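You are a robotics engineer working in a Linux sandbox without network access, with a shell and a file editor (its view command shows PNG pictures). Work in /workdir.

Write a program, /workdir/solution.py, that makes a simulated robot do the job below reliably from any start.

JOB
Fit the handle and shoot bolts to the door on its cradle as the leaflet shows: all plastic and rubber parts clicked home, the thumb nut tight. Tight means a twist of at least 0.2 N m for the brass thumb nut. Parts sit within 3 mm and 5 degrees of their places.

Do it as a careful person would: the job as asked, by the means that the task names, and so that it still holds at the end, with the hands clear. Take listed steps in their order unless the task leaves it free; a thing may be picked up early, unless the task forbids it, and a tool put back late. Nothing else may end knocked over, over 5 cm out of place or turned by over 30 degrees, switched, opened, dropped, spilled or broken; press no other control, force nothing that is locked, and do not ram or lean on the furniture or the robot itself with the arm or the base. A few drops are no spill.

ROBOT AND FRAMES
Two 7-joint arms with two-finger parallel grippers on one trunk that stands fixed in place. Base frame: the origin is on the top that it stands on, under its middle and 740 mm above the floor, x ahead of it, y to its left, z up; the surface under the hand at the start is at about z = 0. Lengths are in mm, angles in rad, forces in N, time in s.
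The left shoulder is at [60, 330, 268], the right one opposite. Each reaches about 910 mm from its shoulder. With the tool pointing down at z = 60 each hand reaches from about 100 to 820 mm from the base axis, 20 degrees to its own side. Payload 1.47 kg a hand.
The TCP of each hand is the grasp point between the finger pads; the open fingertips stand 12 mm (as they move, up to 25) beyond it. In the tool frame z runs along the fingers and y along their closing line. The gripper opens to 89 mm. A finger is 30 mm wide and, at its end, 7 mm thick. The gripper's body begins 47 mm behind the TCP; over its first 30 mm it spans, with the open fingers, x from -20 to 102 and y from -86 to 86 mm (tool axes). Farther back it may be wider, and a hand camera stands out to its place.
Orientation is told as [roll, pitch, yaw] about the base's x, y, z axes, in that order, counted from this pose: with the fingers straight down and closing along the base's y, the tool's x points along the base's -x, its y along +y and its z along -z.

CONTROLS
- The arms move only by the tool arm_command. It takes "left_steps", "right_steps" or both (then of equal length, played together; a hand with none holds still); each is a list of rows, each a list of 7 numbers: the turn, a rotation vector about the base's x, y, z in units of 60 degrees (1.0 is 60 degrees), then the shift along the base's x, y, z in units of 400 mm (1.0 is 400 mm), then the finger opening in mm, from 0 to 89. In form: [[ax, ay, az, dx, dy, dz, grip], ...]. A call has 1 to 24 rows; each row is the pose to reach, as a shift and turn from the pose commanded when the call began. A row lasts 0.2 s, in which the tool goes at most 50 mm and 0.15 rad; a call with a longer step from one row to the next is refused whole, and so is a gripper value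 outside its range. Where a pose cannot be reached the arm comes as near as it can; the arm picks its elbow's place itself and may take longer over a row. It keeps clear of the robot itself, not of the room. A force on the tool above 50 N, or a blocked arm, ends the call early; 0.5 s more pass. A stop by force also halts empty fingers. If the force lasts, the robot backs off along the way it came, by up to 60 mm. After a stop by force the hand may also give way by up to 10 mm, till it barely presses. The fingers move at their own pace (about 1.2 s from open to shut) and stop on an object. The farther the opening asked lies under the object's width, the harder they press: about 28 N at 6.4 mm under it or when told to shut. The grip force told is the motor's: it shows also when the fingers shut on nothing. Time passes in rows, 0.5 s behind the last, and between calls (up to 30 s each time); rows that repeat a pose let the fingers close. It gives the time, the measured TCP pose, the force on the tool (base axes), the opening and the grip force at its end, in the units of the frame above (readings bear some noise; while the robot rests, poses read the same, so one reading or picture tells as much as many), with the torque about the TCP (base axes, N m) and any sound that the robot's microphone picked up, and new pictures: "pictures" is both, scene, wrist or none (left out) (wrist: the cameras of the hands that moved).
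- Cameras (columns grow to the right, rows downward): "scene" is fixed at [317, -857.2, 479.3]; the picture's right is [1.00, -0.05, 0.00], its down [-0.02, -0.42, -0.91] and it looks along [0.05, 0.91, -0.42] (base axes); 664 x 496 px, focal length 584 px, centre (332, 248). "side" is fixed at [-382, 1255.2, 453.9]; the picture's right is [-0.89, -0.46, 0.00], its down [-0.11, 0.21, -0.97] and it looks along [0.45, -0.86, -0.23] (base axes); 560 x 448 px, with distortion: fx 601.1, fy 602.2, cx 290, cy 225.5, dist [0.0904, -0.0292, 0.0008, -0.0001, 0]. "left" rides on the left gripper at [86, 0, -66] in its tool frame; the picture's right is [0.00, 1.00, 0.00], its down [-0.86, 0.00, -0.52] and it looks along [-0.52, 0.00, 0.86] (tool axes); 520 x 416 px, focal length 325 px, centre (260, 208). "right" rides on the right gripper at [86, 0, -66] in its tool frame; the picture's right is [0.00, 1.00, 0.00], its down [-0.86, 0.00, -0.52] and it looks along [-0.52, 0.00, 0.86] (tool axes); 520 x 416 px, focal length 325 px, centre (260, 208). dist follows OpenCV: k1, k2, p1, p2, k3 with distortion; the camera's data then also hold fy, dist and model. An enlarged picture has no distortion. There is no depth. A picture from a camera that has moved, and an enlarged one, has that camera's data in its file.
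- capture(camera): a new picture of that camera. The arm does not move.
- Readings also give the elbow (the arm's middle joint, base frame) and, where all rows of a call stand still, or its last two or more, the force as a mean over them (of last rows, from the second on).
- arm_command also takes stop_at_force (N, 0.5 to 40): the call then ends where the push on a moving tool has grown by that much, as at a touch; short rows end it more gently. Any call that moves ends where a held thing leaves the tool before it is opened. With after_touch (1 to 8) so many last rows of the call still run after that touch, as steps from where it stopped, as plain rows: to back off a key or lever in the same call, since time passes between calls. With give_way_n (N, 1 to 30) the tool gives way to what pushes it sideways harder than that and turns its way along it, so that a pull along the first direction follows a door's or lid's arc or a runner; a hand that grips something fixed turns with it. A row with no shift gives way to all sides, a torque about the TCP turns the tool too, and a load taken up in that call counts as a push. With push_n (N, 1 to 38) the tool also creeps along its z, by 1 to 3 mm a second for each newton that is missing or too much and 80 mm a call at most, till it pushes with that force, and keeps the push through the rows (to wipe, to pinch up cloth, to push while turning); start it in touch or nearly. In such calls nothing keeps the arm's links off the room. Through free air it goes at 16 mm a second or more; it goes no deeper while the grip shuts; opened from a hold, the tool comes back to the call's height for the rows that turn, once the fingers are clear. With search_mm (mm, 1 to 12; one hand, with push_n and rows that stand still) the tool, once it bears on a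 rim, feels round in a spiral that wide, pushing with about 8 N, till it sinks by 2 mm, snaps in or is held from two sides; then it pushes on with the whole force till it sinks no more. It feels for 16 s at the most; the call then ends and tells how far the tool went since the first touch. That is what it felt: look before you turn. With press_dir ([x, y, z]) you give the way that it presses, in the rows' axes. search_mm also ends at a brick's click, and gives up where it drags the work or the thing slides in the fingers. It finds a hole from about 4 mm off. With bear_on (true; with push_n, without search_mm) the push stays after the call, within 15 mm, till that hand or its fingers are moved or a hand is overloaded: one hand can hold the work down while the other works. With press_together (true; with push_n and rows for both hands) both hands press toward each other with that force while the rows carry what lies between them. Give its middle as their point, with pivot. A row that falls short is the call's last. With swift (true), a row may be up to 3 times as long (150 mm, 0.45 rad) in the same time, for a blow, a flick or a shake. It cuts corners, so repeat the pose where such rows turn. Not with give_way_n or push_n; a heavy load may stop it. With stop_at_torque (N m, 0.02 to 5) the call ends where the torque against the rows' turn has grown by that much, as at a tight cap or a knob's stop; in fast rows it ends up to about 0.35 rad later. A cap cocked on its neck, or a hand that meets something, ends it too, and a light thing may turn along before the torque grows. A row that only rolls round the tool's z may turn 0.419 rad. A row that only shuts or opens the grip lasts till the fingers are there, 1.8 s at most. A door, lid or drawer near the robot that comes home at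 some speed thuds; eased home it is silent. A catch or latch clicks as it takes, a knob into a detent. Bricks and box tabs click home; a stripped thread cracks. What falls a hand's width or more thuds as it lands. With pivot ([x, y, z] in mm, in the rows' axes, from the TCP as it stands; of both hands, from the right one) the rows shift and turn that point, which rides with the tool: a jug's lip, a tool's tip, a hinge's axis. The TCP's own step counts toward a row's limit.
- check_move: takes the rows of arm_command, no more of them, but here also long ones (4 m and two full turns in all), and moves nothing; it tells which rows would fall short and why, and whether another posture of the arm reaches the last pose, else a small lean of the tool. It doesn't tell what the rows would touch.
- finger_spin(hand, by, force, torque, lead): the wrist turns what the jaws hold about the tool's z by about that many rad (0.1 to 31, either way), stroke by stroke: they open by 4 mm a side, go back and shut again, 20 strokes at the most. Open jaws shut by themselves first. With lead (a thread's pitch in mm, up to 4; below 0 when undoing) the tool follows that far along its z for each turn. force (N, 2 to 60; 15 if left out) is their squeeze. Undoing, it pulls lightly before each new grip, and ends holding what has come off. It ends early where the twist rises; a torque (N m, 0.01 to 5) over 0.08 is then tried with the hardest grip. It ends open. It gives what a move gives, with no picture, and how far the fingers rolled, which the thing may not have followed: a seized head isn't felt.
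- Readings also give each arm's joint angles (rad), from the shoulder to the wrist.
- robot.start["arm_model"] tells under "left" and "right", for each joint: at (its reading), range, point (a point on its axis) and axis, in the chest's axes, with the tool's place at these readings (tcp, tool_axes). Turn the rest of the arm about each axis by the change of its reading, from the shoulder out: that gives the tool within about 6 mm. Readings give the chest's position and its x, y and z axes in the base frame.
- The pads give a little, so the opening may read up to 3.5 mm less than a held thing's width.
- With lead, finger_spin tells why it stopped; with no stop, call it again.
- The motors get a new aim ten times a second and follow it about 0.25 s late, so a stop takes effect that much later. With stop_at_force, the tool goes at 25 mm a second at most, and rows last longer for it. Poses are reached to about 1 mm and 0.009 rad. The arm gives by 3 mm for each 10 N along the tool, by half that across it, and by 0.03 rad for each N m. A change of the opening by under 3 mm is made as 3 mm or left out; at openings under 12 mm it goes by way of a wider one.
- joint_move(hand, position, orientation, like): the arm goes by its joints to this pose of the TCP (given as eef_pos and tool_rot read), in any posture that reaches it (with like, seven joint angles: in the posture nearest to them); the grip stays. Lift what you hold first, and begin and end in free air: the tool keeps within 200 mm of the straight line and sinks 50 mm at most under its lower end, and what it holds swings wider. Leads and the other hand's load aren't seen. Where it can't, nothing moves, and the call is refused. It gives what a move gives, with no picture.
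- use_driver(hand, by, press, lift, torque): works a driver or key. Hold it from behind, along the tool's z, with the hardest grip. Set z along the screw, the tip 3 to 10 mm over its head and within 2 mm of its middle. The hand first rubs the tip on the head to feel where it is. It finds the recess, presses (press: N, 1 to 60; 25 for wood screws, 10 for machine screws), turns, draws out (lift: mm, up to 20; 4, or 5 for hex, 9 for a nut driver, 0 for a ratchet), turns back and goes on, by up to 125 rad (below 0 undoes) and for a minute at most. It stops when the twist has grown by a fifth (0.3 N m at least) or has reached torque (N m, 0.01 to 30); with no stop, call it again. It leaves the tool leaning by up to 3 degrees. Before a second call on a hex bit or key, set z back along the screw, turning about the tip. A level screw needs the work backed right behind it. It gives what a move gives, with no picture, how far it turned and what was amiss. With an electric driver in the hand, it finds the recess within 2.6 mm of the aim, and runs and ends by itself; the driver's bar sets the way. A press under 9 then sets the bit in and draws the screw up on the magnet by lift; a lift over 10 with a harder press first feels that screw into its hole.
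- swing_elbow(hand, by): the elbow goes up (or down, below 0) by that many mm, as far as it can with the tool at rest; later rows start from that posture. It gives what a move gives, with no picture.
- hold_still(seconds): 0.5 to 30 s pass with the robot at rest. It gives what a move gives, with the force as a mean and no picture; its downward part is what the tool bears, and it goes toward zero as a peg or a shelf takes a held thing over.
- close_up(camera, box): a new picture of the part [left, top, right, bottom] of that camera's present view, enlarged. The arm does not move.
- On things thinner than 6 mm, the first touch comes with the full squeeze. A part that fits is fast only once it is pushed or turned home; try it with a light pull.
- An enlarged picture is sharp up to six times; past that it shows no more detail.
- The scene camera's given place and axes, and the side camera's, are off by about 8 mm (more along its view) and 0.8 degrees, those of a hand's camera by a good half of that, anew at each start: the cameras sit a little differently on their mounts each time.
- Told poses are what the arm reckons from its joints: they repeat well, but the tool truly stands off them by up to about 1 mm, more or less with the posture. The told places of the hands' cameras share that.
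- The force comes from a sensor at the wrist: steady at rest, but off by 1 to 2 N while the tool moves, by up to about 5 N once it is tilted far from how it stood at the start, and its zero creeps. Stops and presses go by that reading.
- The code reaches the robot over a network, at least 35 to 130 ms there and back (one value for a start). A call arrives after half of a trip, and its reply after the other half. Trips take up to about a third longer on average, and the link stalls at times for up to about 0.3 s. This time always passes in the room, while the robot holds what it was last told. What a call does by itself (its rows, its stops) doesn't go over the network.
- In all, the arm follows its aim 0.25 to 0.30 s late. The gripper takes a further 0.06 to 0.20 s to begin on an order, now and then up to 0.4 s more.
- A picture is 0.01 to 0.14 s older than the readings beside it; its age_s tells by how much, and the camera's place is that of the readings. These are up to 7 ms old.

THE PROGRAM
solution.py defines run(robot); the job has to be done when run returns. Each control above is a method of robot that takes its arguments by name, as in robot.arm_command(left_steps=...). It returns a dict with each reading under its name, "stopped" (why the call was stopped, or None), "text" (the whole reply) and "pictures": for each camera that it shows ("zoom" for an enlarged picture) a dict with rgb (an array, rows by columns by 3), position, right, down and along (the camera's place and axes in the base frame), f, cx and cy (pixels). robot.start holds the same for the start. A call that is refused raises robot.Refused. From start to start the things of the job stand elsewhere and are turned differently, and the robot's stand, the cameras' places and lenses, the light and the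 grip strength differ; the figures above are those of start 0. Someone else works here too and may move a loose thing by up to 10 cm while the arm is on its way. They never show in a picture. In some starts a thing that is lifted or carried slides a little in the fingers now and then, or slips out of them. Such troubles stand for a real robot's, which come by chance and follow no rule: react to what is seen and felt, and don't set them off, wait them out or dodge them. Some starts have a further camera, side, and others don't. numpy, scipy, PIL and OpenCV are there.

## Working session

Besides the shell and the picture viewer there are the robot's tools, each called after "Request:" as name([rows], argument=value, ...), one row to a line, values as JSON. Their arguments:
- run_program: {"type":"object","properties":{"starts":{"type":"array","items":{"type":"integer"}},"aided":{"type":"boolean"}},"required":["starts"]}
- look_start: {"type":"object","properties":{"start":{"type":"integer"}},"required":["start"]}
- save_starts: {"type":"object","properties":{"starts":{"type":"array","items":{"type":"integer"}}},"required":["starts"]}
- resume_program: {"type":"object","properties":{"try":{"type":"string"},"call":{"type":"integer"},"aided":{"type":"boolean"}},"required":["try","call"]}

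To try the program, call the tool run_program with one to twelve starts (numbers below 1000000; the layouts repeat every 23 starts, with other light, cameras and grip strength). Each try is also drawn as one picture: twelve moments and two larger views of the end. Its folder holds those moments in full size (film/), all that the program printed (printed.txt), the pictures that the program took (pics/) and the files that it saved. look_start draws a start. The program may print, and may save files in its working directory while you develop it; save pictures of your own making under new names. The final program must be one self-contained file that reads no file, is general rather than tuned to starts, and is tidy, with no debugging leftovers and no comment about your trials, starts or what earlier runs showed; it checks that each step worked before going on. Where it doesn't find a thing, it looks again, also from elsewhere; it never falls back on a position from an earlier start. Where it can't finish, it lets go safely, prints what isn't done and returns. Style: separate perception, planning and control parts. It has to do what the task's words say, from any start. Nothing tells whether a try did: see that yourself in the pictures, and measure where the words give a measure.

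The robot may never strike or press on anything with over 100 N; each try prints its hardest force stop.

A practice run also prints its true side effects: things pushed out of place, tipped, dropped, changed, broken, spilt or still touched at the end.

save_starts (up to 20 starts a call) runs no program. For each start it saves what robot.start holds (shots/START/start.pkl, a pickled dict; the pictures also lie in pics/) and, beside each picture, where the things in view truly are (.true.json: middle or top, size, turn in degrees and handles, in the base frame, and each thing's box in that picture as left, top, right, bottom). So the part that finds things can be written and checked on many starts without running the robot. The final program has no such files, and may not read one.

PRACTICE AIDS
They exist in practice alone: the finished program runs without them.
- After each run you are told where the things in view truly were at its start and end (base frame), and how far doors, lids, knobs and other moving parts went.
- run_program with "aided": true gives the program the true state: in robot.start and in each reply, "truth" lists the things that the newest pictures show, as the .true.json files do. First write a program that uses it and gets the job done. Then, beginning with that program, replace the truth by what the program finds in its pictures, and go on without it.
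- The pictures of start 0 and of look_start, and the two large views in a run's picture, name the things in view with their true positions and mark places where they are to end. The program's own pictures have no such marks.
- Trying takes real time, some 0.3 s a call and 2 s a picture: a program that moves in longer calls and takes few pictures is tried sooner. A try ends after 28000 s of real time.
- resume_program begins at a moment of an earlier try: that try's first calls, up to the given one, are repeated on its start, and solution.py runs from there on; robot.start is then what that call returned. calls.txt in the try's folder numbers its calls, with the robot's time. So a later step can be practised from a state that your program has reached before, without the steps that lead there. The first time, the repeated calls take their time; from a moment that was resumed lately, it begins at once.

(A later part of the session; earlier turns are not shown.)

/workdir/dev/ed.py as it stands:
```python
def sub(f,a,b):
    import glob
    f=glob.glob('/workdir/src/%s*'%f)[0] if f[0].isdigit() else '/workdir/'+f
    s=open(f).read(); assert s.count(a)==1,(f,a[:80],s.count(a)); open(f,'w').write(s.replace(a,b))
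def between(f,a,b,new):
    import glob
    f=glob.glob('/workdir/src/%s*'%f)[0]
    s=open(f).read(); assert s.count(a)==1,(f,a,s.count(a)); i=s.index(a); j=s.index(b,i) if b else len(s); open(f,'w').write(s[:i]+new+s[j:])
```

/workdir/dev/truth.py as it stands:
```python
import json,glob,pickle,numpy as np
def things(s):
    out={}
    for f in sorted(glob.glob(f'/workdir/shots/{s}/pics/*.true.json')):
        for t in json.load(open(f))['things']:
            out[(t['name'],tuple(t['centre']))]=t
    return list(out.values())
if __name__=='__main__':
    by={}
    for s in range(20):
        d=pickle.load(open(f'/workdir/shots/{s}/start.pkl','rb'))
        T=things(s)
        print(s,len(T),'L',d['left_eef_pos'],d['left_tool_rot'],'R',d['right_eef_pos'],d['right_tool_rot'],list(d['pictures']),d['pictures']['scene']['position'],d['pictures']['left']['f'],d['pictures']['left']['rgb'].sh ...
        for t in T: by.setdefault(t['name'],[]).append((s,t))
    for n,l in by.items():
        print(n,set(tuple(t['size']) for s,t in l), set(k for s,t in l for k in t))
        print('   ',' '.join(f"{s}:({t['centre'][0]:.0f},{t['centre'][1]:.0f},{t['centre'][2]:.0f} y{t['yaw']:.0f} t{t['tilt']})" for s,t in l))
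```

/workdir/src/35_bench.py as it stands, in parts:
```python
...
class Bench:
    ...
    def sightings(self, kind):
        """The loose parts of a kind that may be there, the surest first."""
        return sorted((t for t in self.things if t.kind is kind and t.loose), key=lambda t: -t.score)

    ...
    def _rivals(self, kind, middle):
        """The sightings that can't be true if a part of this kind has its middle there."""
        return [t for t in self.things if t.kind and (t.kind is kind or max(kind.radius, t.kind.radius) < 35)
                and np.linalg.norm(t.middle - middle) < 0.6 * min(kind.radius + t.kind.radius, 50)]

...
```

```bash
cd /workdir && cat src/35_bench.py && cat src/30_fit.py
```

```text
FLAT = (0.001, 0.001, 0.05, 6, 6, 0.5)
RESTING = (0.015, 0.015, 0.2, 3, 3, 0.2)
FREE = (0.3, 0.3, 0.3, 4, 4, 4)
SQUARE = (-0.05, 0, 0.05)


def tones(colours):
    """Redness, yellowness and lightness, on scales that don't depend on the exposure."""
    red, green, blue = np.moveaxis(np.log(colours + 5.0), -1, 0)
    return np.stack([red - green, green - blue, np.log(colours.mean(axis=-1) + 5)], axis=-1)


def outline_share(kind, T, view, others=None):
    """The share of a part's outline along which a view shows its colour inside and another outside."""
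    points, tangents = edges_in_sight(kind.shape, T, view, others)
    step = unit(np.cross(tangents, points - view.eye)) * max(1.0, 2.3 * view.pixel_size(T[:3, 3]))
    body = kind.shape.solids.placed(T)
    ahead, behind = (body.hide(2 * (points + k * step) - view.eye, view.eye) for k in (1, -1))
    rim = ahead != behind
    if rim.sum() < 6:
        return 0.0
    inward = np.where(ahead[rim, None], step[rim], -step[rim])
    inside, outside = (tones(view.colours(points[rim] + k * inward)) for k in (1, -1))
    distinct = np.linalg.norm(inside - outside, axis=1) > 0.13
    inside[:, 2] -= outside[:, 2]
    return float(np.mean(distinct & np.all((inside > kind.colour.low) & (inside < kind.colour.high), axis=1)))


def blobs(kind, view, count):
    """Pixels where something of a part's size and colour stands out from its ground, the clearest first."""
    cell = kind.radius / 6
    small, free = view.shrunk(min(view.pixel_size(view.on_level(view.size / 2, 10)[0]) / cell, 1.0))
    ground = cv2.medianBlur(np.clip(small, 0, 255).astype(np.uint8), 25)
    tone = tones(cv2.GaussianBlur(small, (0, 0), 1.6))
    tone[..., 2] -= tones(ground)[..., 2]
    fits = np.all((tone > np.subtract(kind.colour.low, 0.08)) & (tone < np.add(kind.colour.high, 0.08)), axis=2)
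    tone[..., :2] -= tones(ground)[..., :2]
    response = np.maximum(tone @ kind.colour.contrast, 0).astype(np.float32) * fits
    response = (cv2.GaussianBlur(response, (0, 0), 2.0) - cv2.GaussianBlur(response, (0, 0), 6.0)) * free
    rows, columns = np.nonzero((response > 0.07) & (response == cv2.dilate(response, np.ones((9, 9)))))
    order = np.argsort(-response[rows, columns])[:count]
    return (np.c_[columns, rows][order] + 0.5) * view.size / small.shape[1::-1] - 0.5


def best_fit(shape, poses, views, slack, reaches, others=None):
    fits = [fit(shape, T, views, slack, reaches, others) for T in poses]
    return max(fits, key=lambda f: f.score * f.seen / (f.seen + 25), default=Fit(np.eye(4), 0.0, 0))


def likeliest(kind, poses, views, slack, reaches, others):
    """Of the fits of a part that begin at some poses, the one that edges, colour and room bear out best."""
    def weight(found):
        share = np.mean([outline_share(kind, found.pose, view, others) for view in views])
        sunk = np.mean(others.clearance(apply(found.pose, kind.shape.points)) < -1.5)
        shown = found.seen / (found.seen + 2 * kind.radius * len(views))
        return found.score * (0.6 + share) * shown * max(1 - 5 * sunk, 0.6)

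    return max((fit(kind.shape, T, views, slack, reaches, others) for T in poses), key=weight)


def find_flat(shape, views, centre, half_x, half_y, yaws, others=None, cell=3.0):
    """Looks in a region of the bench for a thing that stands flat."""
    poses = []
    for view in views:
        shifts = grid((0, 0, 0), half_x, half_y, cell)
        shifts = shifts[view.covers(shifts + centre, -100)]
        if len(shifts):
            poses += search(shape, [at(*centre, yaw) for yaw in yaws], view, shifts, cell, 2)
    return best_fit(shape, poses, views, FLAT, (2 * cell, cell, 1.5, 0.8), others)


def find_door(view, centre, half_x, half_y):
    """Looks for the door around a point, allowing for a camera that sits off its told place."""
    guesses = [at(*centre, yaw) for yaw in np.arange(-4, 5) * 0.05]
    poses = search(DOOR, guesses, view, grid((0, 0, 0), half_x, half_y, 4.0), 4.0, 2)
    return best_fit(DOOR, poses, [view], (0.03, 0.03, 0.05, 8, 8, 15), (8, 5, 3, 1.5, 0.8))


def find_fallen_door(views, centre, others):
    """Looks around a point for the door, lying at any slant on the bench or the cradle."""
    guesses, corners = [], DOOR.solids.corners
    for yaw, roll, pitch in itertools.product(np.arange(-4, 5) * 0.06, np.arange(-4, 5) * 0.25, np.arange(-2, 3) * 0.1):
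        R = turn(yaw * Z) @ turn(pitch * X) @ turn(roll * Y)
        guesses += [pose(R, (*centre[:2], foot - (corners @ R[2]).min())) for foot in (0, 20, 40, 60)]
    poses = [T for view in views[-2:] for T in search(DOOR, guesses, view, grid((0, 0, 0), 96, 72, 6.0), 6.0, 6)]
    return best_fit(DOOR, poses, views, (0.2, 0.2, 0.1, 10, 10, 20), (12, 8, 5, 3, 1.5, 0.8), others)


def door_misfit(T, seat):
    """How far any point of the door is from its place, along any axis."""
    return np.abs(apply(T, DOOR.points) - apply(seat, DOOR.points)).max()


def guesses_at(kind, rests, view, pixel, ground):
    """Poses of a part whose middle shows at a pixel, for each way to lie on the ground."""
    step = min(0.26, 5 / kind.radius)
    placed = [(T, view.on_level(pixel, ground + apply(T, kind.middle)[2])[0]) for T in rests]
    return [shifted(spun, (x, y, ground)) for T, (x, y, _) in placed for spun in kind.spun(T, step)]


def merit(kind, T, views, others):
    """How well the views that show a place bear out a part there, by its edges and by its colour."""
    marks, others = [(0.0, 1e-3)], others.near(apply(T, kind.middle), kind.radius + 100)
    for view in views:
        if view.covers(apply(T, kind.middle)):
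            poses = search(kind.shape, [T], view, grid((0, 0, 0), 7, 7, 1.0), 1.0, 1)
            found = best_fit(kind.shape, poses, [view], RESTING, (1.5,), others)
            share = outline_share(kind, found.pose, view, others)
            marks.append((found.score * share * min(found.seen / 70, 1), found.seen))
    marks, weights = np.transpose(marks)
    return float(np.average(marks, weights=weights))


def pose_from_one(kind, hint, view, others):
    """The pose of a part that lies in a usual way near a hinted pose, from a close view."""
    cell, poses = max(kind.radius / 40, 0.7), [hint]
    pixel, shifts = view.project(apply(hint, kind.middle)), grid((0, 0, 0), 18 * cell, 18 * cell, cell)
    levels, counts = np.unique(others.level_under(apply(hint, kind.shape.points) + 8 * Z).round(), return_counts=True)
    for ground in levels[np.argsort(-counts)[:3]]:
        poses += search(kind.shape, guesses_at(kind, kind.rests, view, pixel, ground), view, shifts, cell, 3)
    return likeliest(kind, poses, [view], RESTING, (3, 1.5, 0.8, 0.4), others)


def pose_from_two(kind, hints, views, others):
    """The pose of a part that lies in any way near the first of some hinted poses, from two close views."""
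    point, cell = apply(hints[0], kind.middle), max(kind.radius / 30, 0.7)
    tilts = np.radians({BOLT: (0, 6, 12, 20), WASHER: (0, 15, 30, 45)}.get(kind, np.arange(0, 181, 22.5)))
    rests = [kind.lying(tilt, azimuth) for tilt in tilts for azimuth in (
        np.arange(0, 2 * PI / kind.folds, 0.45 / max(np.sin(tilt), 0.05)) if kind.folds else [PI / 2])]
    guesses = [shifted(T, point - apply(T, kind.middle))
               for rest in rests for T in kind.spun(rest, min(0.26, 7 / kind.radius))]
    poses = list(hints)
    for first, second in (views, views[::-1]):
        ray = unit(point - first.eye)
        along = (np.arange(-25, 26)[:, None, None] * cell * ray + grid((0, 0, 0), cell, cell, cell)).reshape(-1, 3)
        for T in search(kind.shape, guesses, first, grid((0, 0, 0), 12 * cell, 12 * cell, cell), cell, 6):
            poses += search(kind.shape, [T], second, along, cell, 1)
    return likeliest(kind, poses, views, FREE, (4 * cell, 2.5 * cell, 1.5 * cell, 0.5), others)


def pose_in_hand(kind, T, tool, view):
    """The pose of a held part that was gripped at T, but may have slid between the fingers.

    One view hardly tells how far off the part is, so a slide is taken to go down and out of the fingers.
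    """
    closing, ray = tool[:3, 1], T[:3, 3] - view.eye
    ray = unit(ray - (ray @ closing) * closing)
    pads = pose(np.c_[np.cross(closing, ray), closing, ray], apply(tool, (0, 0, 18)))
    fall = unit(tool[:3, 2] - Z) @ pads[:3, :3]

    def slide(distance_seen):
        """The shift, in the axes of the pads, that shows as so long across the view."""
        beyond = max(distance_seen * np.sign(fall[0]) - 1.3, 0)
        return np.array([distance_seen, 0, beyond * fall[2] / max(abs(fall[0]), 0.5)])

    def settle(guess, turning):
        found = fit(kind.shape, guess, [view], (0.015, turning, 0.015, 1.5, 1, 1.2), (2.5, 1.2, 0.5),
                    frame=pose(pads[:3, :3], (guess @ inverse(T) @ pads)[:3, 3]))
        shift = (inverse(pads) @ found.pose @ inverse(T) @ pads)[:3, 3]
        return found._replace(pose=shifted(found.pose, (slide(shift[0])[2] - shift[2]) * ray))

    def weight(found):
        way = distance(found.pose @ inverse(T) @ pads, pads)
        share = outline_share(kind, found.pose, view)
        return found.score * np.sqrt(found.seen) * (0.6 + share) / (1 + (way / 25) ** 2)

    firm = settle(T, 0.008)
    if firm.score > 0.55 and kind.misfit(firm.pose, T) < 1.8:
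        return firm
    guesses = [pads @ pose(turn(a * Y), aside * Y) @ inverse(pads) @ T
               for a in np.arange(-8, 9) * 0.08 for aside in (-1.2, 0, 1.2)]
    shifts = np.array([slide(way) for way in np.arange(-14, 15) * 0.7]) @ pads[:3, :3].T
    slid = max((settle(guess, 0.1) for guess in [firm.pose] + search(kind.shape, guesses, view, shifts, 0.7, 5)),
               key=weight)
    return slid if weight(slid) > 1.2 * weight(firm) else firm


def seat_as_seen(seat, anchor, views, others):
    """A seat, shifted to where the views show the thing that it belongs to."""
    def shift(found):
        return (found.pose @ inverse(anchor.pose) @ seat - seat)[:3, 3] * (1, 1, 0)

    slack = (0.002, 0.002, 0.01 if anchor.kind is None else 0.03, 1.5, 1.5, 0.3)
    fits = [fit(anchor.shape, shifted(anchor.pose, aside), views, slack, (2, 1, 0.4), others)
            for aside in grid((0, 0, 0), 2.4, 2.4, 2.4)]
    found = max(fits, key=lambda f: f.score * f.seen / (f.seen + 25) / (1 + (np.linalg.norm(shift(f)) / 5) ** 2))
    trusted = found.score > 0.3 and found.seen > 20 and np.linalg.norm(shift(found)) < 6
    return shifted(seat, shift(found)) if trusted else seat


class Thing:
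    """A shape at a pose. A part has a kind, and is loose till it is fitted."""

    def __init__(self, shape, T, kind=None, score=1.0):
        self.shape, self.pose, self.kind, self.score = shape, T, kind, score
        self.loose = kind is not None
        self.views = []  # close views that show the part where it is now
        self.failures = 0

    @property
    def middle(self):
        return apply(self.pose, self.kind.middle if self.kind else (0, 0, 0))

    @property
    def solids(self):
        return self.shape.solids.placed(self.pose)


def lies_over(thing, part):
    """Whether a part lies on the cradle or in the door, as the thing may be, or close to where the door is held."""
    return bool(np.all(np.abs(apply(inverse(thing.pose), part.middle)[:2]) < (76, 196)))


class Bench:
    """What is known of the things on the bench."""

    def __init__(self):
        self.clear()

    def clear(self):
        self.things, self.dismissed = [], []
        self.door = self.cradle = self.board = None
        self.foreign = robot_room() + unexplored_room()

    def add(self, *arguments):
        self.things.append(Thing(*arguments))
        return self.things[-1]

    def fitted(self, kind):
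        return [t for t in self.things if t.kind is kind and not t.loose]

    def sightings(self, kind):
        """The loose parts of a kind that may be there, the surest first."""
        return sorted((t for t in self.things if t.kind is kind and t.loose), key=lambda t: -t.score)

    def loose(self, kinds=KINDS):
        """The surest sightings, as many of each kind as are still to be fitted."""
        return [t for kind in kinds for t in self.sightings(kind)[:kind.count - len(self.fitted(kind))]]

    def solids(self, without=(), loose=True):
        things = [t for t in self.things if not t.loose] + (self.loose() if loose else [])
        return Solids(body for t in things if t not in without for body in t.solids.bodies) + self.foreign

    def in_work_place(self, points):
        """Which points lie on this job's stretch of the bench, clear of the things that aren't part of it."""
        offsets = points[:, 1] - self.cradle.pose[1, 3]
        clear = self.foreign.clearance(points * (1, 1, 0) + 10 * Z) > 4
        return clear & (offsets > -610) & (offsets < 520) & (points[:, 0] > -40)

    def dismiss(self, part):
        self.things.remove(part)
        self.dismissed.append(part)

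    def _rivals(self, kind, middle):
        """The sightings that can't be true if a part of this kind has its middle there."""
        return [t for t in self.things if t.kind and (t.kind is kind or max(kind.radius, t.kind.radius) < 35)
                and np.linalg.norm(t.middle - middle) < 0.6 * min(kind.radius + t.kind.radius, 50)]

    def drop_doubles(self, part):
        doubles = [t for t in self._rivals(part.kind, part.middle) if t.loose and t is not part and t.score < 0.5]
        doubles += [t for t in self.sightings(part.kind) if t is not part and np.linalg.norm(t.middle - part.middle) < 8]
        self.things = [t for t in self.things if t not in doubles]

    def _on_mark(self, point):
        """Whether a label or a hole lies there that can pass for a part."""
        marks = [apply(self.cradle.pose, (59, y, 0)) for y in range(-24, 25, 12)]
        marks += [apply(self.door.pose, (SPINDLE_X, 0, 0)), apply(self.board.pose, (30, 54, 0))]
        return any(np.linalg.norm((mark - point)[:2]) < 13 for mark in marks)

    def note(self, kind, T, views, others):
        """Takes a sighting of a part, unless something surer is known to be there."""
        middle = apply(T, kind.middle)
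        usual = abs(T[2, 2] - kind.rests[0][2, 2]) < 0.2
        doubts = sum(t.kind is kind and np.linalg.norm(t.middle - middle) < 15 for t in self.dismissed)
        score = merit(kind, T, views, others) * (1.0 if usual else 0.75) * 0.5 ** (doubts + self._on_mark(middle))
        rivals = self._rivals(kind, middle)
        if score > 0.17 and all(t.loose and t.score < score for t in rivals):
            self.things = [t for t in self.things if t not in rivals]
            self.add(kind.shape, T, kind, score)

    def find_neighbours(self, views):
        """Finds the things around the cradle that are not part of the job."""
        x, y, _ = self.cradle.pose[:3, 3]
        self.foreign = robot_room() + next_bench_room().placed(at(y=y))
        for centre, half_y in (((570, y - 40, 0), 200), ((540, y + 800, 0), 250)):
            found = find_flat(LEAFLET, views, centre, 90, half_y, np.arange(-3, 4) * 0.04, cell=4.0)
< truncated lines 287-301 >
...ried, cell = tried + 1, max(view.pixel_size(point[0]), 0.9)
            near = fixed.near(point[0], 110)
            guesses = guesses_at(kind, kind.rests, view, pixel, near.level_under(point[0]))
            poses = search(kind.shape, guesses, view, grid((0, 0, 0), kind.radius / 2, kind.radius / 2, cell), cell, 3)
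            yield best_fit(kind.shape, poses, [view], RESTING, (2.5, 1.2), near)

    def _edge_poses(self, kind, view, fixed, levels, rests):
        """Poses of a part that match the edges anywhere in a view."""
        cell = float(np.clip(kind.radius / 10, 1.2, 3.0))
        corners = view.on_level(view.size * np.array([(0.5, 0.5), (0, 0), (1, 1)]), 0)
        half = min(np.linalg.norm(corners[1:] - corners[0], axis=1).max(), 450)
        coarse = grid(corners[0], half, half, 5 * cell)
        coarse = coarse[self.in_work_place(coarse)]
        ground = fixed.level_under(coarse + 90 * Z)
        for level in levels:
            shifts = coarse[(np.abs(ground - level) < 13) & view.covers(coarse + level * Z, 5)] - corners[0]
            shifts = (shifts[:, None] + grid((0, 0, 0), 2 * cell, 2 * cell, cell)).reshape(-1, 3)
            guesses = [shifted(T, corners[0] + level * Z)
                       for rest in rests for T in kind.spun(rest, 2 * cell / kind.radius)]
            for T in search(kind.shape, guesses, view, shifts, cell, 2 * kind.count + 2) if len(shifts) else ():
                yield fit(kind.shape, T, [view], (0.02, 0.02, 0.1, 6, 6, 0.5), (2 * cell, cell, 1.2), fixed)

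    def scan(self, views, kinds, thorough=False):
        """Notes the loose parts of these kinds that the views show."""
        fixed = self.solids(loose=False)
        for rack in [t for t in self.things if t.shape is RACK and BOLT in kinds]:
            for y in RACK_ROWS:
                poses = [rack.pose @ at(0, y, RACK_TOP, yaw) @ at(-BOLT.middle[0]) for yaw in (0, PI)]
                self.note(BOLT, best_fit(BOLT.shape, poses, views, FLAT, (5, 3, 1.5, 0.8)).pose, views, fixed)
        for kind, view in itertools.product(kinds, views):
            wanting = len([t for t in self.loose([kind]) if t.score > 0.4]) + len(self.fitted(kind)) < kind.count
            fits = [self._blob_poses(kind, view, fixed)] if kind in SMALL_KINDS else []
            if wanting and thorough:
                levels = (0, RACK_TOP, CRADLE_TOP + 20) if kind is BOLT else (0, BOARD_TOP, CRADLE_TOP + 2)
                fits.append(self._edge_poses(kind, view, fixed, levels, kind.rests))
            elif wanting and not fits:
                fits.append(self._edge_poses(kind, view, fixed, (RACK_TOP if kind is BOLT else 0,), kind.rests[:1]))
            for found in itertools.chain(*fits):
                if found.score > 0.3 and found.seen > 25:
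                    self.note(kind, found.pose, views, fixed)


# ======================================================================================
# Perception
# ======================================================================================

class View:
    """A picture with its camera's pose, and the bodies of the hand that stand in its way."""

    def __init__(self, picture, camera, correction=None, blockers=None):
        self.camera = camera
        axes = np.c_[picture["right"], picture["down"], picture["along"]]
        self.told = pose(Rotation.from_matrix(axes).as_matrix(), picture["position"])
        self.pose = self.told if correction is None else self.told @ correction
        self.f, self.centre = picture["f"], np.array([picture["cx"], picture["cy"]]) - 0.5
        self.rgb = picture["rgb"]
        self.size = np.array(self.rgb.shape[1::-1])
        self.blockers = blockers or Solids()
        self._blurred, self._fields = {}, {}

    @property
    def eye(self):
        return self.pose[:3, 3]

    def project(self, points):
        local = (points - self.eye) @ self.pose[:3, :3]
        return self.centre + self.f * local[..., :2] / np.maximum(local[..., 2:], 1e-3)

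    def rays(self, pixels):
        flat = (np.atleast_2d(pixels) - self.centre) / self.f
        return unit(np.c_[flat, np.ones(len(flat))] @ self.pose[:3, :3].T)

    def on_level(self, pixels, z):
        rays = self.rays(pixels)
        return self.eye + rays * (z - self.eye[2]) / np.minimum(rays[:, 2:], -0.05)

    def covers(self, points, border=3):
        pixels = self.project(points)
        return ((pixels > border) & (pixels < self.size - 1 - border)).all(axis=-1)

    def pixel_size(self, point):
        return max(float((point - self.eye) @ self.pose[:3, 2]), 1.0) / self.f

    def colours(self, points, blur=0.8):
        """The colours at these points in space, from a picture smoothed over so many pixels."""
        level = int(np.clip(round(2 * np.log2(blur / 0.8)), 0, 7))
        if level not in self._blurred:
            self._blurred[level] = cv2.GaussianBlur(self.rgb.astype(np.float32), (0, 0), 0.8 * 2 ** (level / 2))
        pixels = self.project(points).astype(np.float32).reshape(len(points), -1, 2)
        values = cv2.remap(self._blurred[level], pixels, None, cv2.INTER_LINEAR, borderMode=cv2.BORDER_REPLICATE)
        return values.reshape(*points.shape[:-1], 3)

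    def shrunk(self, scale):
        """The picture at a smaller scale, and where the hand leaves it free."""
        size = np.maximum(np.round(self.size * scale).astype(int), 8)
        small = cv2.resize(self.rgb.astype(np.float32), size, interpolation=cv2.INTER_AREA)
        free = np.ones(small.shape[:2], np.uint8)
        for _, corners in self.blockers.bodies:
            outline = np.clip((self.project(corners) + 0.5) * size / self.size - 0.5, -1e4, 1e4)
            cv2.fillConvexPoly(free, cv2.convexHull(np.round(outline).astype(np.int32)), 0)
        return small, cv2.erode(free, np.ones((5, 5)))

    def edge_field(self, scale):
        """For each pixel of the shrunk picture, the edge there as a vector at twice its angle."""
        scale = min(1.12 ** round(np.log(scale) / np.log(1.12)), 1.0)
        if scale not in self._fields:
            small, free = self.shrunk(scale)
            small = cv2.GaussianBlur(small, (0, 0), 0.7)
            slope = cv2.Sobel(small, -1, 1, 0) + 1j * cv2.Sobel(small, -1, 0, 1)
            field = np.square(slope).sum(axis=2) / np.square(8 * (small.mean(axis=2) + 50))
            field *= free / (np.abs(field) + 0.04 ** 2)
            self._fields[scale] = np.dstack([field.real, field.imag]).astype(np.float32)
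        return self._fields[scale]


Fit = namedtuple("Fit", "pose score seen")
Fit.__doc__ = "A pose, the share of the edges in sight that the pictures confirm, and their count."


def edges_in_sight(shape, T, view, others=None):
    """Edge points of a shape at pose T that a view should show, with their tangents."""
    eye = apply(inverse(T), view.eye)
    points, tangents = shape.edges(eye)
    shown = ~shape.solids.hide(points, eye, -0.12)
    points, tangents = apply(T, points[shown]), tangents[shown] @ T[:3, :3].T
    shown = view.covers(points) & (np.abs((tangents * unit(points - view.eye)).sum(axis=1)) < 0.96)
    points, tangents = points[shown], tangents[shown]
    shown = ~view.blockers.hide(points, view.eye, 0.4)
    if others is not None:
        shown &= ~others.hide(points, view.eye, -0.2)
    return points[shown], tangents[shown]


def find_edges(view, points, tangents, reach):
    """Looks across each edge point, within a reach, for the likeliest step in colour.

    Returns the directions looked in, the offsets found and how clear each step is (0 to 1).
    """
    pixel = view.pixel_size(points.mean(axis=0))
    pitch = max(reach / 8, 0.6 * pixel)
    half = max(int(round(reach / pitch)), 2) + 2
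    offsets = np.arange(-half, half + 1) * pitch
    across = unit(np.cross(tangents, points - view.eye))
    along = np.array([-1.0, 0.0, 1.0]) * max(1.3 * pixel, 0.3)
    grid = (points[:, None, None] + offsets[None, :, None, None] * across[:, None, None]
            + along[None, None, :, None] * tangents[:, None, None])
    blur = max(0.8, 0.8 * pitch / pixel)
    colours = view.colours(grid, blur)
    profile = colours.mean(axis=2)
    slope = np.linalg.norm(profile[:, 2:] - profile[:, :-2], axis=2) / (2 * pitch / pixel)
    drift = np.linalg.norm(colours[:, 1:-1, 2] - colours[:, 1:-1, 0], axis=2) / (2 * along[2] / pixel)
    slope = np.maximum(slope - drift, 0) * np.hypot(blur, 1.0) / (profile[:, 1:-1].mean(axis=2) + 50)
    peak = (slope[:, 1:-1] >= slope[:, :-2]) & (slope[:, 1:-1] > slope[:, 2:])
    clarity = slope[:, 1:-1] ** 2 / (slope[:, 1:-1] ** 2 + 0.045 ** 2)
    merit = peak * clarity * slope[:, 1:-1] ** 0.3 * np.exp(-(offsets[2:-2] / offsets[-3]) ** 2)
    rows, best = np.arange(len(points)), merit.argmax(axis=1)
    before, top, after = (slope[rows, best + k] for k in range(3))
    between = np.clip(0.5 * (before - after) / np.minimum(before - 2 * top + after, -1e-9), -0.5, 0.5)
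    return across, offsets[2:-2][best] + between * pitch, (peak * clarity)[rows, best]


def fit(shape, T, views, slack, reaches=(3.0, 1.5, 0.8, 0.4), others=None, frame=None):
    """Moves a shape from pose T till its edges lie on those in the pictures.

    slack tells how far the pose may be off T: three turns, then three shifts, about and along
    the axes of a frame (if left out, those of the base frame, laid through the shape's origin).
    """
    start = frame = pose(position=T[:3, 3]) if frame is None else frame
    basis = np.kron(np.eye(2), start[:3, :3])
    prior = basis @ np.diag(1 / np.square(slack)) @ basis.T
    within, score, seen = inverse(frame) @ T, 0.0, 0
    for reach in np.repeat(reaches, 2):
        found = []
        for view in views:
            points, tangents = edges_in_sight(shape, T, view, others)
            if len(points):
                floor = max(0.12, 0.6 * view.pixel_size(T[:3, 3]))
                found.append((points, *find_edges(view, points, tangents, reach), np.full(len(points), floor)))
        if sum(len(f[0]) for f in found) < 8:
            return Fit(T, 0.0, 0)
        points, across, offsets, clarity, floor = (np.concatenate(column) for column in zip(*found))
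        jacobian = np.c_[np.cross(points - frame[:3, 3], across), across]
        drift, step = difference(frame, start), np.zeros(6)
        for share in (1.0, 0.6, 0.4, 0.3):
            scale = np.maximum(share * reach, floor)
            weights = clarity / (1 + ((offsets - jacobian @ step) / scale) ** 2) ** 2 / (2 * scale) ** 2
            weights *= min(1.0, 60 / len(points))  # the errors along an edge don't average out
            step = np.linalg.solve(jacobian.T @ (weights[:, None] * jacobian) + prior,
                                   jacobian.T @ (weights * offsets) - prior @ drift)
        frame = moved(frame, step)
        T = frame @ within
        misses = (offsets - jacobian @ step) / np.maximum(2 * floor, 0.35)
        score, seen = float(np.mean(clarity * np.exp(-misses ** 2))), len(points)
    return Fit(T, score, seen)


def grid(centre, half_x, half_y, cell):
    """Level points around a centre."""
    xs, ys = (np.arange(-round(half / cell), round(half / cell) + 1) * cell for half in (half_x, half_y))
    return np.stack(np.meshgrid(xs, ys, [0.0]), axis=-1).reshape(-1, 3) + centre


def search(shape, guesses, view, shifts, cell, count):
    """Tries a shape at each guessed pose with each shift; gives the poses that match a view best."""
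    field = view.edge_field(view.pixel_size(guesses[0][:3, 3] + shifts.mean(axis=0)) / cell)
    scale = np.array(field.shape[1::-1]) / view.size
    lens = np.c_[np.r_[np.diag(view.f * scale), [(0, 0)]], np.r_[(view.centre + 0.5) * scale - 0.5, 1]]
    lens = lens @ view.pose[:3, :3].T
    batches = np.array_split((shifts @ lens.T).astype(np.float32), len(shifts) // 600 + 1)
    matches = []
    for T in guesses:
        eye = apply(inverse(T), view.eye)
        points, tangents = shape.edges(eye)
        chosen = np.linspace(0, len(points) - 1, min(len(points), 200)).astype(int)
        chosen = chosen[~shape.solids.hide(points[chosen], eye, -0.12)]
        points, tangents = apply(T, points[chosen]), tangents[chosen] @ T[:3, :3].T
        along = (view.project(points + tangents) - view.project(points)) @ (1, 1j)
        weights = -along ** 2 / (np.abs(along) + 1e-6) / np.abs(along).sum()
        weights = np.c_[weights.real, weights.imag].ravel().astype(np.float32)
        seen, scores = (lens @ (points - view.eye).T).astype(np.float32), []
        for batch in batches:
            u, v, w = (seen[k] + batch[:, k:k + 1] for k in range(3))
            scores.append(cv2.remap(field, u / w, v / w, cv2.INTER_NEAREST).reshape(len(batch), -1) @ weights)
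        scores = np.concatenate(scores)
        for _ in range(min(count, 3)):
            best = scores.argmax()
            matches.append((scores[best], shifted(T, shifts[best])))
            good = np.flatnonzero(scores > 0.3 * scores[best])
            scores[good[np.abs(shifts[good] - shifts[best]).max(axis=1) < 8 * cell]] = -1
    corners, distinct = shape.solids.corners[::5], []
    for score, T in sorted(matches, key=lambda match: -match[0]):
        if score < 0 or len(distinct) == count:
            break
        if all(np.abs(apply(T, corners) - apply(other, corners)).max() > 5 * cell for other in distinct):
            distinct.append(T)
    return distinct


def mount_from(sightings):
    """How a camera truly sits on its hand, from (view, pose) sightings of a thing flat on the bench.

    Gives the thing's pose as well, and by how many mm the sightings disagree.
    """
    def misfits(p):
        correction, thing = pose(turn(p[:3]), p[3:6]), at(p[6], p[7], 0, p[8])
        errors = [difference(view.told @ correction @ inverse(view.pose) @ T, thing) for view, T in sightings]
        return np.r_[np.ravel(np.array(errors) / (0.004, 0.004, 0.002, 0.5, 0.5, 0.7)), p[:3] / 0.01, p[3:6] / 8]

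    T = sightings[0][1]
    solution = least_squares(misfits, np.r_[np.zeros(6), T[:2, 3], yaw_of(T)], loss="soft_l1", x_scale="jac")
    p, spread = solution.x, np.abs(solution.fun[:-6].reshape(-1, 6)[:, 3:]).max() * 0.6
    return pose(turn(p[:3]), p[3:6]), at(*p[6:8], 0, p[8]), spread


def mount_correction(sightings):
    """The same from sightings of the door, which is fitted anew in each view from where they all put it."""
    views = [view for view, _ in sightings]
    for reaches in ((3, 1.5, 0.8), *[(2, 1, 0.6)] * 3):
        correction, door, _ = mount_from(sightings)
        for view in views:
            view.pose = view.told @ correction
        fits = [fit(DOOR, door, [view], (0.006, 0.006, 0.006, 1.5, 1.5, 1.5), reaches) for view in views]
        sightings = [(view, found.pose) for view, found in zip(views, fits)]
    correction, door, spread = mount_from(sightings)
    return correction, door, spread if sorted(found.score for found in fits)[-3] > 0.42 else np.inf
```

```bash
cd /workdir; cat dev/build.py; awk 'length>120{print FILENAME": "FNR": "length}' src/*.py; sed -n 1,60p src/10_geometry.py; python -m pyflakes --version
```

```text
"""build.py [--final] [extra files...]: concatenates src/*.py (+ dev extras) into solution.py"""
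import glob,sys
args=[a for a in sys.argv[1:] if not a.startswith('--')]
text=''.join(open(f).read() for f in sorted(glob.glob('/workdir/src/*.py'))).rstrip()+'\n'
if '--final' not in sys.argv:
    for a in args+['dev/record.py']: text+='\n\n'+open('/workdir/'+a).read()
compile(text,'solution.py','exec')
open('/workdir/solution.py','w').write(text); print(len(text.splitlines()),'lines')
src/35_bench.py: 261: 121
src/40_kinematics.py: 67: 122
"""Fits a handle and shoot bolts to a door on its cradle, in the order of the leaflet.

Parts of this file: geometry, shapes of the things, perception, planning, control, the job.
Lengths are in mm, angles in rad; poses are 4x4 matrices in the base frame.
"""
import functools
import itertools
from collections import namedtuple

import cv2
import numpy as np
from scipy.optimize import least_squares
from scipy.spatial.transform import Rotation

# ======================================================================================
# Geometry
# ======================================================================================

PI = np.pi
X, Y, Z = np.eye(3)
TOOL_DOWN = np.diag([-1.0, 1.0, -1.0])


def unit(v):
    v = np.asarray(v, float)
    return v / np.maximum(np.linalg.norm(v, axis=-1, keepdims=True), 1e-9)


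def turn(vector):
    """Rotation matrix of a rotation vector."""
    return cv2.Rodrigues(np.asarray(vector, float))[0]


def turn_vector(matrix):
    return Rotation.from_matrix(matrix).as_rotvec()


def pose(rotation=None, position=None):
    T = np.eye(4)
    if rotation is not None:
        T[:3, :3] = rotation
    if position is not None:
        T[:3, 3] = position
    return T


def at(x=0.0, y=0.0, z=0.0, yaw=0.0):
    return pose(turn(yaw * Z), (x, y, z))


def inverse(T):
    return pose(T[:3, :3].T, -T[:3, :3].T @ T[:3, 3])


def apply(T, points):
    return np.asarray(points, float) @ T[:3, :3].T + T[:3, 3]


def shifted(T, shift):
    return pose(T[:3, :3], T[:3, 3] + shift)
python3.13: No module named pyflakes
```

```bash
cd /workdir && sed -n 258,305p src/35_bench.py; sed -n 64,70p src/40_kinematics.py; sed -n 60,267p src/10_geometry.py
```

```text
    def drop_doubles(self, part):
        doubles = [t for t in self._rivals(part.kind, part.middle) if t.loose and t is not part and t.score < 0.5]
        doubles += [t for t in self.sightings(part.kind) if t is not part and np.linalg.norm(t.middle - part.middle) < 8]
        self.things = [t for t in self.things if t not in doubles]

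    def _on_mark(self, point):
        """Whether a label or a hole lies there that can pass for a part."""
        marks = [apply(self.cradle.pose, (59, y, 0)) for y in range(-24, 25, 12)]
        marks += [apply(self.door.pose, (SPINDLE_X, 0, 0)), apply(self.board.pose, (30, 54, 0))]
        return any(np.linalg.norm((mark - point)[:2]) < 13 for mark in marks)

    def note(self, kind, T, views, others):
        """Takes a sighting of a part, unless something surer is known to be there."""
        middle = apply(T, kind.middle)
        usual = abs(T[2, 2] - kind.rests[0][2, 2]) < 0.2
        doubts = sum(t.kind is kind and np.linalg.norm(t.middle - middle) < 15 for t in self.dismissed)
        score = merit(kind, T, views, others) * (1.0 if usual else 0.75) * 0.5 ** (doubts + self._on_mark(middle))
        rivals = self._rivals(kind, middle)
        if score > 0.17 and all(t.loose and t.score < score for t in rivals):
            self.things = [t for t in self.things if t not in rivals]
            self.add(kind.shape, T, kind, score)

    def find_neighbours(self, views):
        """Finds the things around the cradle that are not part of the job."""
        x, y, _ = self.cradle.pose[:3, 3]
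        self.foreign = robot_room() + next_bench_room().placed(at(y=y))
        for centre, half_y in (((570, y - 40, 0), 200), ((540, y + 800, 0), 250)):
            found = find_flat(LEAFLET, views, centre, 90, half_y, np.arange(-3, 4) * 0.04, cell=4.0)
            self.foreign += LEAFLET.solids.placed(found.pose if found.score > 0.3 else at(530, centre[1]))
        found = find_flat(OTHER_KIT, views, (x + 30, y + 600, 0), 120, 170, SQUARE)
        if found.score > 0.35:
            self.foreign += other_kit_room().placed(found.pose)

    def _blob_poses(self, kind, view, fixed):
        """Poses of a small part that may explain the spots of its colour in a view."""
        raised, tried = fixed.placed(at(z=6)), 0
        for pixel in blobs(kind, view, 60):
            point = raised.first_hit(view.on_level(pixel, 6), view.eye)
            known = [t for t in self.things if t.kind and t.score > 0.55
                     and np.linalg.norm(view.project(t.middle) - pixel) * view.pixel_size(t.middle) < 11]
            if known or not self.in_work_place(point)[0] or tried >= kind.count + 7:
                continue
            tried, cell = tried + 1, max(view.pixel_size(point[0]), 0.9)
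            near = fixed.near(point[0], 110)
            guesses = guesses_at(kind, kind.rests, view, pixel, near.level_under(point[0]))
            poses = search(kind.shape, guesses, view, grid((0, 0, 0), kind.radius / 2, kind.radius / 2, cell), cell, 3)
            yield best_fit(kind.shape, poses, [view], RESTING, (2.5, 1.2), near)
        limbs += [(tools[:, :3, :3] @ np.array(point, float) + tools[:, :3, 3], radius)
                  for point, radius in (((0, 0, -110), 50), ((0, 0, -20), 70), ((93, 0, -83), 30))]
        x, y, z = self.shoulder
        posts = [((x, -y, z), 200 * Z, 121), ((x, -y, 0), z * Z, 45), ((0, 0, 0), 70 * Z, 20), ((-60, 0, 0), 600 * Z, 36)]
        column, chest = ((x, y, 0), 200 * Z, 60), ((-10, -260, 200), 520 * Y, 42)
        pairs = [*itertools.product(limbs, posts), (limbs[-1], column), (limbs[3], chest)]
        return np.min([np.linalg.norm(limb - np.clip(limb, start, start + span), axis=1) - radius - girth
    return pose(T[:3, :3], T[:3, 3] + shift)


def moved(T, step):
    """T turned about its own origin by step[:3] and shifted by step[3:], in base axes."""
    return pose(turn(step[:3]) @ T[:3, :3], T[:3, 3] + step[3:])


def difference(A, B):
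    """The step that takes pose B to pose A."""
    return np.r_[turn_vector(A[:3, :3] @ B[:3, :3].T), A[:3, 3] - B[:3, 3]]


def distance(A, B):
    return float(np.linalg.norm(A[:3, 3] - B[:3, 3]))


def angle(a, b):
    return float(np.arccos(np.clip(unit(a) @ unit(b), -1, 1)))


def align(a, b):
    """The smallest rotation that takes direction a to direction b."""
    axis = np.cross(a, b)
    if np.linalg.norm(axis) < 1e-6:
        axis = np.cross(a, X if abs(unit(a)[0]) < 0.9 else Y)
    return turn(unit(axis) * angle(a, b))


def yaw_of(T):
    return float(np.arctan2(T[1, 0], T[0, 0]))


def wrap(a, period=2 * PI):
    return (a + period / 2) % period - period / 2


def body_top(planes, x, y, swell=0.0):
    """The height of a convex body over each place; 0 beside it."""
    rise = np.where(np.abs(planes[:, 2]) < 1e-6, 1e-6, planes[:, 2])
    offsets = planes[:, 3] + swell * np.hypot(planes[:, 0], planes[:, 1])
    bounds = (offsets - x[..., None] * planes[:, 0] - y[..., None] * planes[:, 1]) / rise
    top = bounds[..., rise > 0].min(axis=-1)
    return np.where(top >= bounds[..., rise < 0].max(axis=-1), top, 0.0)


class Solids:
    """A set of convex bodies, each given by its planes as rows (normal, offset) and its corners."""

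    def __init__(self, bodies=()):
        self.bodies = list(bodies)
        self.planes = np.vstack([planes for planes, _ in self.bodies] or [np.zeros((0, 4))])
        self.corners = np.vstack([corners for _, corners in self.bodies] or [np.zeros((0, 3))])
        self.starts = np.cumsum([0] + [len(planes) for planes, _ in self.bodies[:-1]])

    def __add__(self, other):
        return Solids(self.bodies + other.bodies)

    def placed(self, T):
        back = pose(T[:3, :3].T, T[:3, :3].T @ T[:3, 3])
        return Solids((planes @ back, apply(T, corners)) for planes, corners in self.bodies)

    def gaps(self, points):
        """How far each point lies outside each body (below 0 inside)."""
        heights = points @ self.planes[:, :3].T - self.planes[:, 3]
        return np.maximum.reduceat(heights, self.starts, axis=1)

    def near(self, centre, radius):
        if not self.bodies:
            return self
        return Solids(itertools.compress(self.bodies, self.gaps(np.array([centre]))[0] < radius))

    def clearance(self, points):
        return self.gaps(points).min(axis=1) if self.bodies else np.full(len(points), 1e3)

    def level_under(self, points):
        """The height of the first thing under each point, or of the bench."""
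        heights = np.zeros(np.shape(points)[:-1])
        for planes, corners in self.bodies:
            top = body_top(planes, points[..., 0], points[..., 1])
            heights = np.maximum(heights, np.where(top <= points[..., 2], top, 0))
        return heights

    def _spans(self, points, eye, margin):
        """Where the line from each point (0) to the eye (1) enters and leaves each body."""
        room = self.planes[:, 3] + margin - points @ self.planes[:, :3].T
        rate = (eye - points) @ self.planes[:, :3].T
        rate[np.abs(rate) < 1e-9] = 1e-9
        crossing = room / rate
        enter = np.maximum.reduceat(np.where(rate < 0, crossing, 0.0), self.starts, axis=1)
        leave = np.minimum.reduceat(np.where(rate > 0, crossing, 1.0), self.starts, axis=1)
        return np.maximum(enter, 0), np.minimum(leave, 1)

    def hide(self, points, eye, margin=0.0):
        """Which points cannot be seen from the eye; the margin swells the bodies."""
        if not self.bodies or not len(points):
            return np.zeros(len(points), bool)
        enter, leave = self._spans(points, eye, margin)
        return (enter < leave).any(axis=1)

    def first_hit(self, points, eye):
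        """What the eye meets first on its way to each point."""
        if not self.bodies:
            return points
        enter, leave = self._spans(points, eye, 0.0)
        return points + (eye - points) * np.where(enter < leave, leave, 0).max(axis=1, keepdims=True)


class Shape:
    """A thing's convex bodies, and points along the edges that it shows in a picture."""

    def __init__(self, spacing=2.0):
        self.spacing = spacing
        self.points, self.tangents = np.zeros((0, 3)), np.zeros((0, 3))
        self.walls = np.zeros((0, 5))  # points on axes of round walls, with radius and flare
        self.solids = Solids()

    def _add(self, points, tangents):
        self.points = np.vstack([self.points, points])
        self.tangents = np.vstack([self.tangents, tangents])
        return self

    def _body(self, sides, foot, z0, top, z1):
        corners = np.vstack([np.c_[foot, np.full(len(foot), z0)], np.c_[top, np.full(len(top), z1)]])
        self.solids += Solids([(np.vstack([sides, (0, 0, 1, z1), (0, 0, -1, -z0)]), corners)])

    def _fractions(self, length):
        count = max(2, int(round(length / self.spacing)))
        return (np.arange(count) + 0.5) / count

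    def line(self, a, b):
        a, b = np.array(a, float), np.array(b, float)
        s = self._fractions(np.linalg.norm(b - a))
        return self._add(a + s[:, None] * (b - a), np.tile(unit(b - a), (len(s), 1)))

    def outline(self, polygon, z):
        for a, b in zip(polygon, polygon[1:] + polygon[:1]):
            self.line((*a, z), (*b, z))
        return self

    def circle(self, r, z, x=0.0, y=0.0):
        a = 2 * PI * self._fractions(max(2 * PI * r, 12 * self.spacing))
        return self._add(np.c_[x + r * np.cos(a), y + r * np.sin(a), z + 0 * a],
                         np.c_[-np.sin(a), np.cos(a), 0 * a])

    def prism(self, polygon, z0, z1, edges="top foot sides"):
        """A convex polygon, anticlockwise, raised from z0 to z1."""
        corners = np.array(polygon, float)
        normals = unit((np.roll(corners, -1, axis=0) - corners)[:, ::-1] * (1, -1))
        sides = np.c_[normals, np.zeros(len(corners)), (normals * corners).sum(axis=1)]
        self._body(sides, corners, z0, corners, z1)
        if "top" in edges:
            self.outline(polygon, z1)
        if "foot" in edges:
            self.outline(polygon, z0)
        if "sides" in edges:
            for corner in polygon:
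                self.line((*corner, z0), (*corner, z1))
        return self

    def box(self, x0, x1, y0, y1, z0, z1, edges="top foot sides"):
        return self.prism(rectangle(x0, x1, y0, y1), z0, z1, edges)

    def cone(self, r0, z0, r1, z1, x=0.0, y=0.0, edges="top foot sides", facets=20):
        flare = (r1 - r0) / (z1 - z0)
        a = 2 * PI * np.arange(facets) / facets
        sides = np.c_[np.cos(a), np.sin(a), -flare + 0 * a,
                      r0 * np.cos(PI / facets) - flare * z0 + x * np.cos(a) + y * np.sin(a)]
        ring = np.c_[np.cos(a + PI / facets), np.sin(a + PI / facets)]
        self._body(sides / np.hypot(1, flare), (x, y) + r0 * ring, z0, (x, y) + r1 * ring, z1)
        if "top" in edges:
            self.circle(r1, z1, x, y)
        if "foot" in edges:
            self.circle(r0, z0, x, y)
        if "sides" in edges:
            s = self._fractions(2 * (z1 - z0))
            self.walls = np.vstack([self.walls, np.c_[x + 0 * s, y + 0 * s, z0 + s * (z1 - z0),
                                                      r0 + s * (r1 - r0), flare + 0 * s]])
        return self

    def cylinder(self, r, z0, z1, x=0.0, y=0.0, edges="top foot sides", facets=20):
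        return self.cone(r, z0, r, z1, x, y, edges, facets)

    def join(self, other, T):
        """Adds a shape without round walls at pose T."""
        self.solids += other.solids.placed(T)
        return self._add(apply(T, other.points), other.tangents @ T[:3, :3].T)

    def edges(self, eye):
        """Edge points and tangents, with the contours of round walls as seen from the eye."""
        points, tangents = [self.points], [self.tangents]
        axis, radius, flare = self.walls[:, :3], self.walls[:, 3], self.walls[:, 4]
        sight = eye - axis
        cosine = (radius + flare * sight[:, 2]) / np.maximum(np.hypot(sight[:, 0], sight[:, 1]), 1e-6)
        shown = np.abs(cosine) < 1
        for side in (-1, 1):
            a = np.arctan2(sight[:, 1], sight[:, 0]) + side * np.arccos(np.clip(cosine, -1, 1))
            outward = np.c_[np.cos(a), np.sin(a), 0 * a]
            points.append((axis + radius[:, None] * outward)[shown])
            tangents.append(unit(Z + flare[:, None] * outward)[shown])
        return np.vstack(points), np.vstack(tangents)


def rectangle(x0, x1, y0, y1):
    (x0, x1), (y0, y1) = sorted((x0, x1)), sorted((y0, y1))
    return [(x0, y0), (x1, y0), (x1, y1), (x0, y1)]
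```

```bash
cd /workdir/dev && cat > e47.py <<'EOF'
from ed import *
sub('35','''        doubles = [t for t in self._rivals(part.kind, part.middle) if t.loose and t is not part and t.score < 0.5]
        doubles += [t for t in self.sightings(part.kind) if t is not part and np.linalg.norm(t.middle - part.middle) < 8]
        self.things = [t for t in self.things if t not in doubles]
''','''        doubles = [t for t in self._rivals(part.kind, part.middle) if t.loose and t.score < 0.5]
        doubles += [t for t in self.sightings(part.kind) if np.linalg.norm(t.middle - part.middle) < 8]
        self.things = [t for t in self.things if t is part or t not in doubles]
''')
sub('40','''        posts = [((x, -y, z), 200 * Z, 121), ((x, -y, 0), z * Z, 45), ((0, 0, 0), 70 * Z, 20), ((-60, 0, 0), 600 * Z, 36)]
''','''        posts = [((x, -y, z), 200 * Z, 121), ((x, -y, 0), z * Z, 45),
                 ((0, 0, 0), 70 * Z, 20), ((-60, 0, 0), 600 * Z, 36)]
''')
EOF
PYTHONPATH=. python e47.py && cd .. && python dev/build.py dev/trace.py && cat dev/sim.py | head -50; timeout 500 python dev/sim.py 40 0 3 2>&1 | tail -30
```

```text
2777 lines
"""planner on the true layouts"""
import time
from lib import *
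from truth import things
NAMES={'handle':HANDLE,'crank':CRANK,'shoot bolt':BOLT,'washer':WASHER,'bush':BUSH,'clip':CLIP,'buffer':BUFFER,'guide':GUIDE,'nut':NUT}
def true_pose(t):
    k=next(v for n,v in NAMES.items() if n in t['name']); yaw,tilt=np.radians([t['yaw'],t['tilt']])
    if 5<t['tilt']<175: R=turn((yaw+PI/2)*Z)@turn(tilt*X)
    else: R=turn((yaw+(0 if k in(HANDLE,BOLT) else PI/2))*Z)@turn(tilt*X)
    T=pose(R,np.array(t['centre'])-R@k.middle)
    low=apply(T,k.shape.solids.corners)[:,2].min(); g=min((0,12,14,17,21.5),key=lambda z:abs(z-low))
    return k,shifted(T,(g-low)*Z) if abs(g-low)<1.6 else T
LEAF=[-62,-45,13,3,5,0,3,10,4,20,0,5,0,65,-3,30,0,39,29,16]
def mkbench(s):
    T=things(s); b=Bench(); g=lambda n:[t for t in T if n in t['name']]
    d=g('panel')[0]; w=g('washer')[0]['centre']; cy=round((w[1]+255-25)/50)*50+25
    b.door=b.add(DOOR,at(d['centre'][0]-4,d['centre'][1],0,np.radians(d['yaw']+90))); b.cradle=b.add(CRADLE,at(274.5,cy))
    b.board=b.add(BOARD,at(w[0]-90,w[1]-54)); bs=g('shoot bolt'); m=np.mean([t['centre'] for t in bs],axis=0)
    b.add(RACK,at(m[0],m[1],0,np.radians(bs[0]['yaw'])))
    b.foreign=robot_room()+next_bench_room().placed(at(y=cy))+LEAFLET.solids.placed(at(549,cy+LEAF[s]))+other_kit_room().placed(at(314,cy+550))+LEAFLET.solids.placed(at(530,cy+800))
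    for t in T:
        if 'panel' not in t['name']: k,P=true_pose(t); b.add(k.shape,P,k,1.0)
    class R: start=pickle.load(open('/workdir/shots/%d/start.pkl'%s,'rb'))
    return b,R
def seats(b,k):
    D=b.cradle.pose@at(z=52)
    return {HANDLE:[(D@at(-15,0,-40,-PI/2),2.5)],BUSH:[(D@at(-15,0,6),2.5)],CRANK:[(D@at(-15,0,14),.5)],BOLT:[(D@at(-15-20*s,0,18.2,s*PI/2),4) for s in(1,-1)],CLIP:[(D@at(-15+20*s,0,22),2.5) for s in(1,-1)],
     GUIDE:[(D@at(x,y,18.2),2.5) for x,y in GUIDE_BOSSES],WASHER:[(D@at(-15,0,30),3)],NUT:[(D@at(-15,0,33),6.5)],BUFFER:[(D@at(x,y,12),2.5) for x,y in BUFFER_BOSSES]}[k]
def desc(g): return '%s%.0f° w%.0f/%.0f r%.1f'%(g.hand.name[0],np.degrees(angle(g.tool[:3,2],-Z)),g.width,g.opening,g.room)
def teleport(rig,hand,T):
    rig.readings=dict(rig.readings); n=hand.name
    rig.readings[n+'_eef_pos']=T[:3,3]; rig.readings[n+'_tool_rot']=Rotation.from_matrix(T[:3,:3]@TOOL_DOWN).as_euler('xyz'); rig.readings[n+'_joint angles']=hand.kinematics.solve(T)[0][0]; rig.readings[n+'_finger_gap']=30.
def ways(rig,P,a,z):
    teleport(rig,a.hand,P.parking(a.hand)); out=''
    for g in (a,z):
        T=shifted(g.tool,55*Z); out+='' if P.way(g.hand,T) else ' NOWAY'; teleport(rig,g.hand,T)
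    return out
def move(b,rig,p,goals,limit):
    k=p.kind; lines=[]; worst=0
    for hop in range(6):
        t=time.time(); P=Planner(b,rig.hands,[p]); c,a,z=P.journey(p,goals)
        if a is None:
            t=time.time(); sh=P.shove(p); print('  NO PLAN',k.name,p.middle.round(),np.degrees(angle(p.pose[:3,2],Z)).round(),'shove',sh and (sh[0].name,sh[1][:3,3].round(),round(np.degrees(angle(sh[1][:3,2],-Z))),sh[2].round(),'DRAG'*sh[3]),'%.1fs'%(time.time()-t))
            if not sh: return False
            p.pose=shifted(p.pose,sh[2]); continue
        hold=inverse(a.part)@a.tool; w=ways(rig,P,a,z); done=not goals or z.berth is goals[0]; worst=max(worst,c+100*bool(w))
        lines.append('%s c%.1f %s>%s %s tip%s%s'%(p.middle.round().astype(int).tolist(),c,desc(a),desc(z),'goal' if done else '',apply(hold,fingertip(a.width)*Z).round(1).tolist(),w)); p.pose=z.berth.pose
        if done: break
    if worst>limit: print('  ',k.name,' | '.join(lines))
    return True
START 0
Traceback (most recent call last):
  File "/workdir/dev/sim.py", line 59, in <module>
    g=Planner(b,rig.hands,[b.door]).door_grips(b.door.pose,b.cradle.pose@at(z=52))
TypeError: Planner.door_grips() takes 2 positional arguments but 3 were given
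```

```bash
cd /workdir && sed -i 's/door_grips(b.door.pose,b.cradle.pose@at(z=52))/door_grips([b.door.pose,b.cradle.pose@at(z=52),b.door.pose])/' dev/sim.py && sed -n 50,80p dev/sim.py && timeout 550 python dev/sim.py 25 14 2>&1 | tail -30
```

```text
    return True
if __name__=='__main__':
 limit=float(sys.argv[1])
 for s in map(int,sys.argv[2:]):
  b,R=mkbench(s); rig=Rig(R); print('START',s)
  for p in b.loose():
    if np.all(np.abs(apply(inverse(b.cradle.pose),p.middle)[:2])<(76,196)): move(b,rig,p,[],limit/2)
  for k in(HANDLE,BUSH,CRANK,BOLT,CLIP,GUIDE,WASHER,NUT,BUFFER):
    if k is BUSH:
        g=Planner(b,rig.hands,[b.door]).door_grips([b.door.pose,b.cradle.pose@at(z=52),b.door.pose])
        if g is None or limit<1: print('   door',g and [(x[:3,3].round().tolist(),round(np.degrees(angle(x[:3,2],-Z)))) for x in g.values()])
        b.door.pose=b.cradle.pose@at(z=52)
    S=[Berth(T,rel,10,b.door) for T,rel in seats(b,k)]
    ps=b.loose([k])
    if k is BOLT: ps.sort(key=lambda p:-p.middle[1])
    for i,p in enumerate(ps):
        move(b,rig,p,S[i:],limit*(1 if k in(GUIDE,BUFFER) else .4))
        p.pose=S[i].pose; p.loose=False
START 14
```

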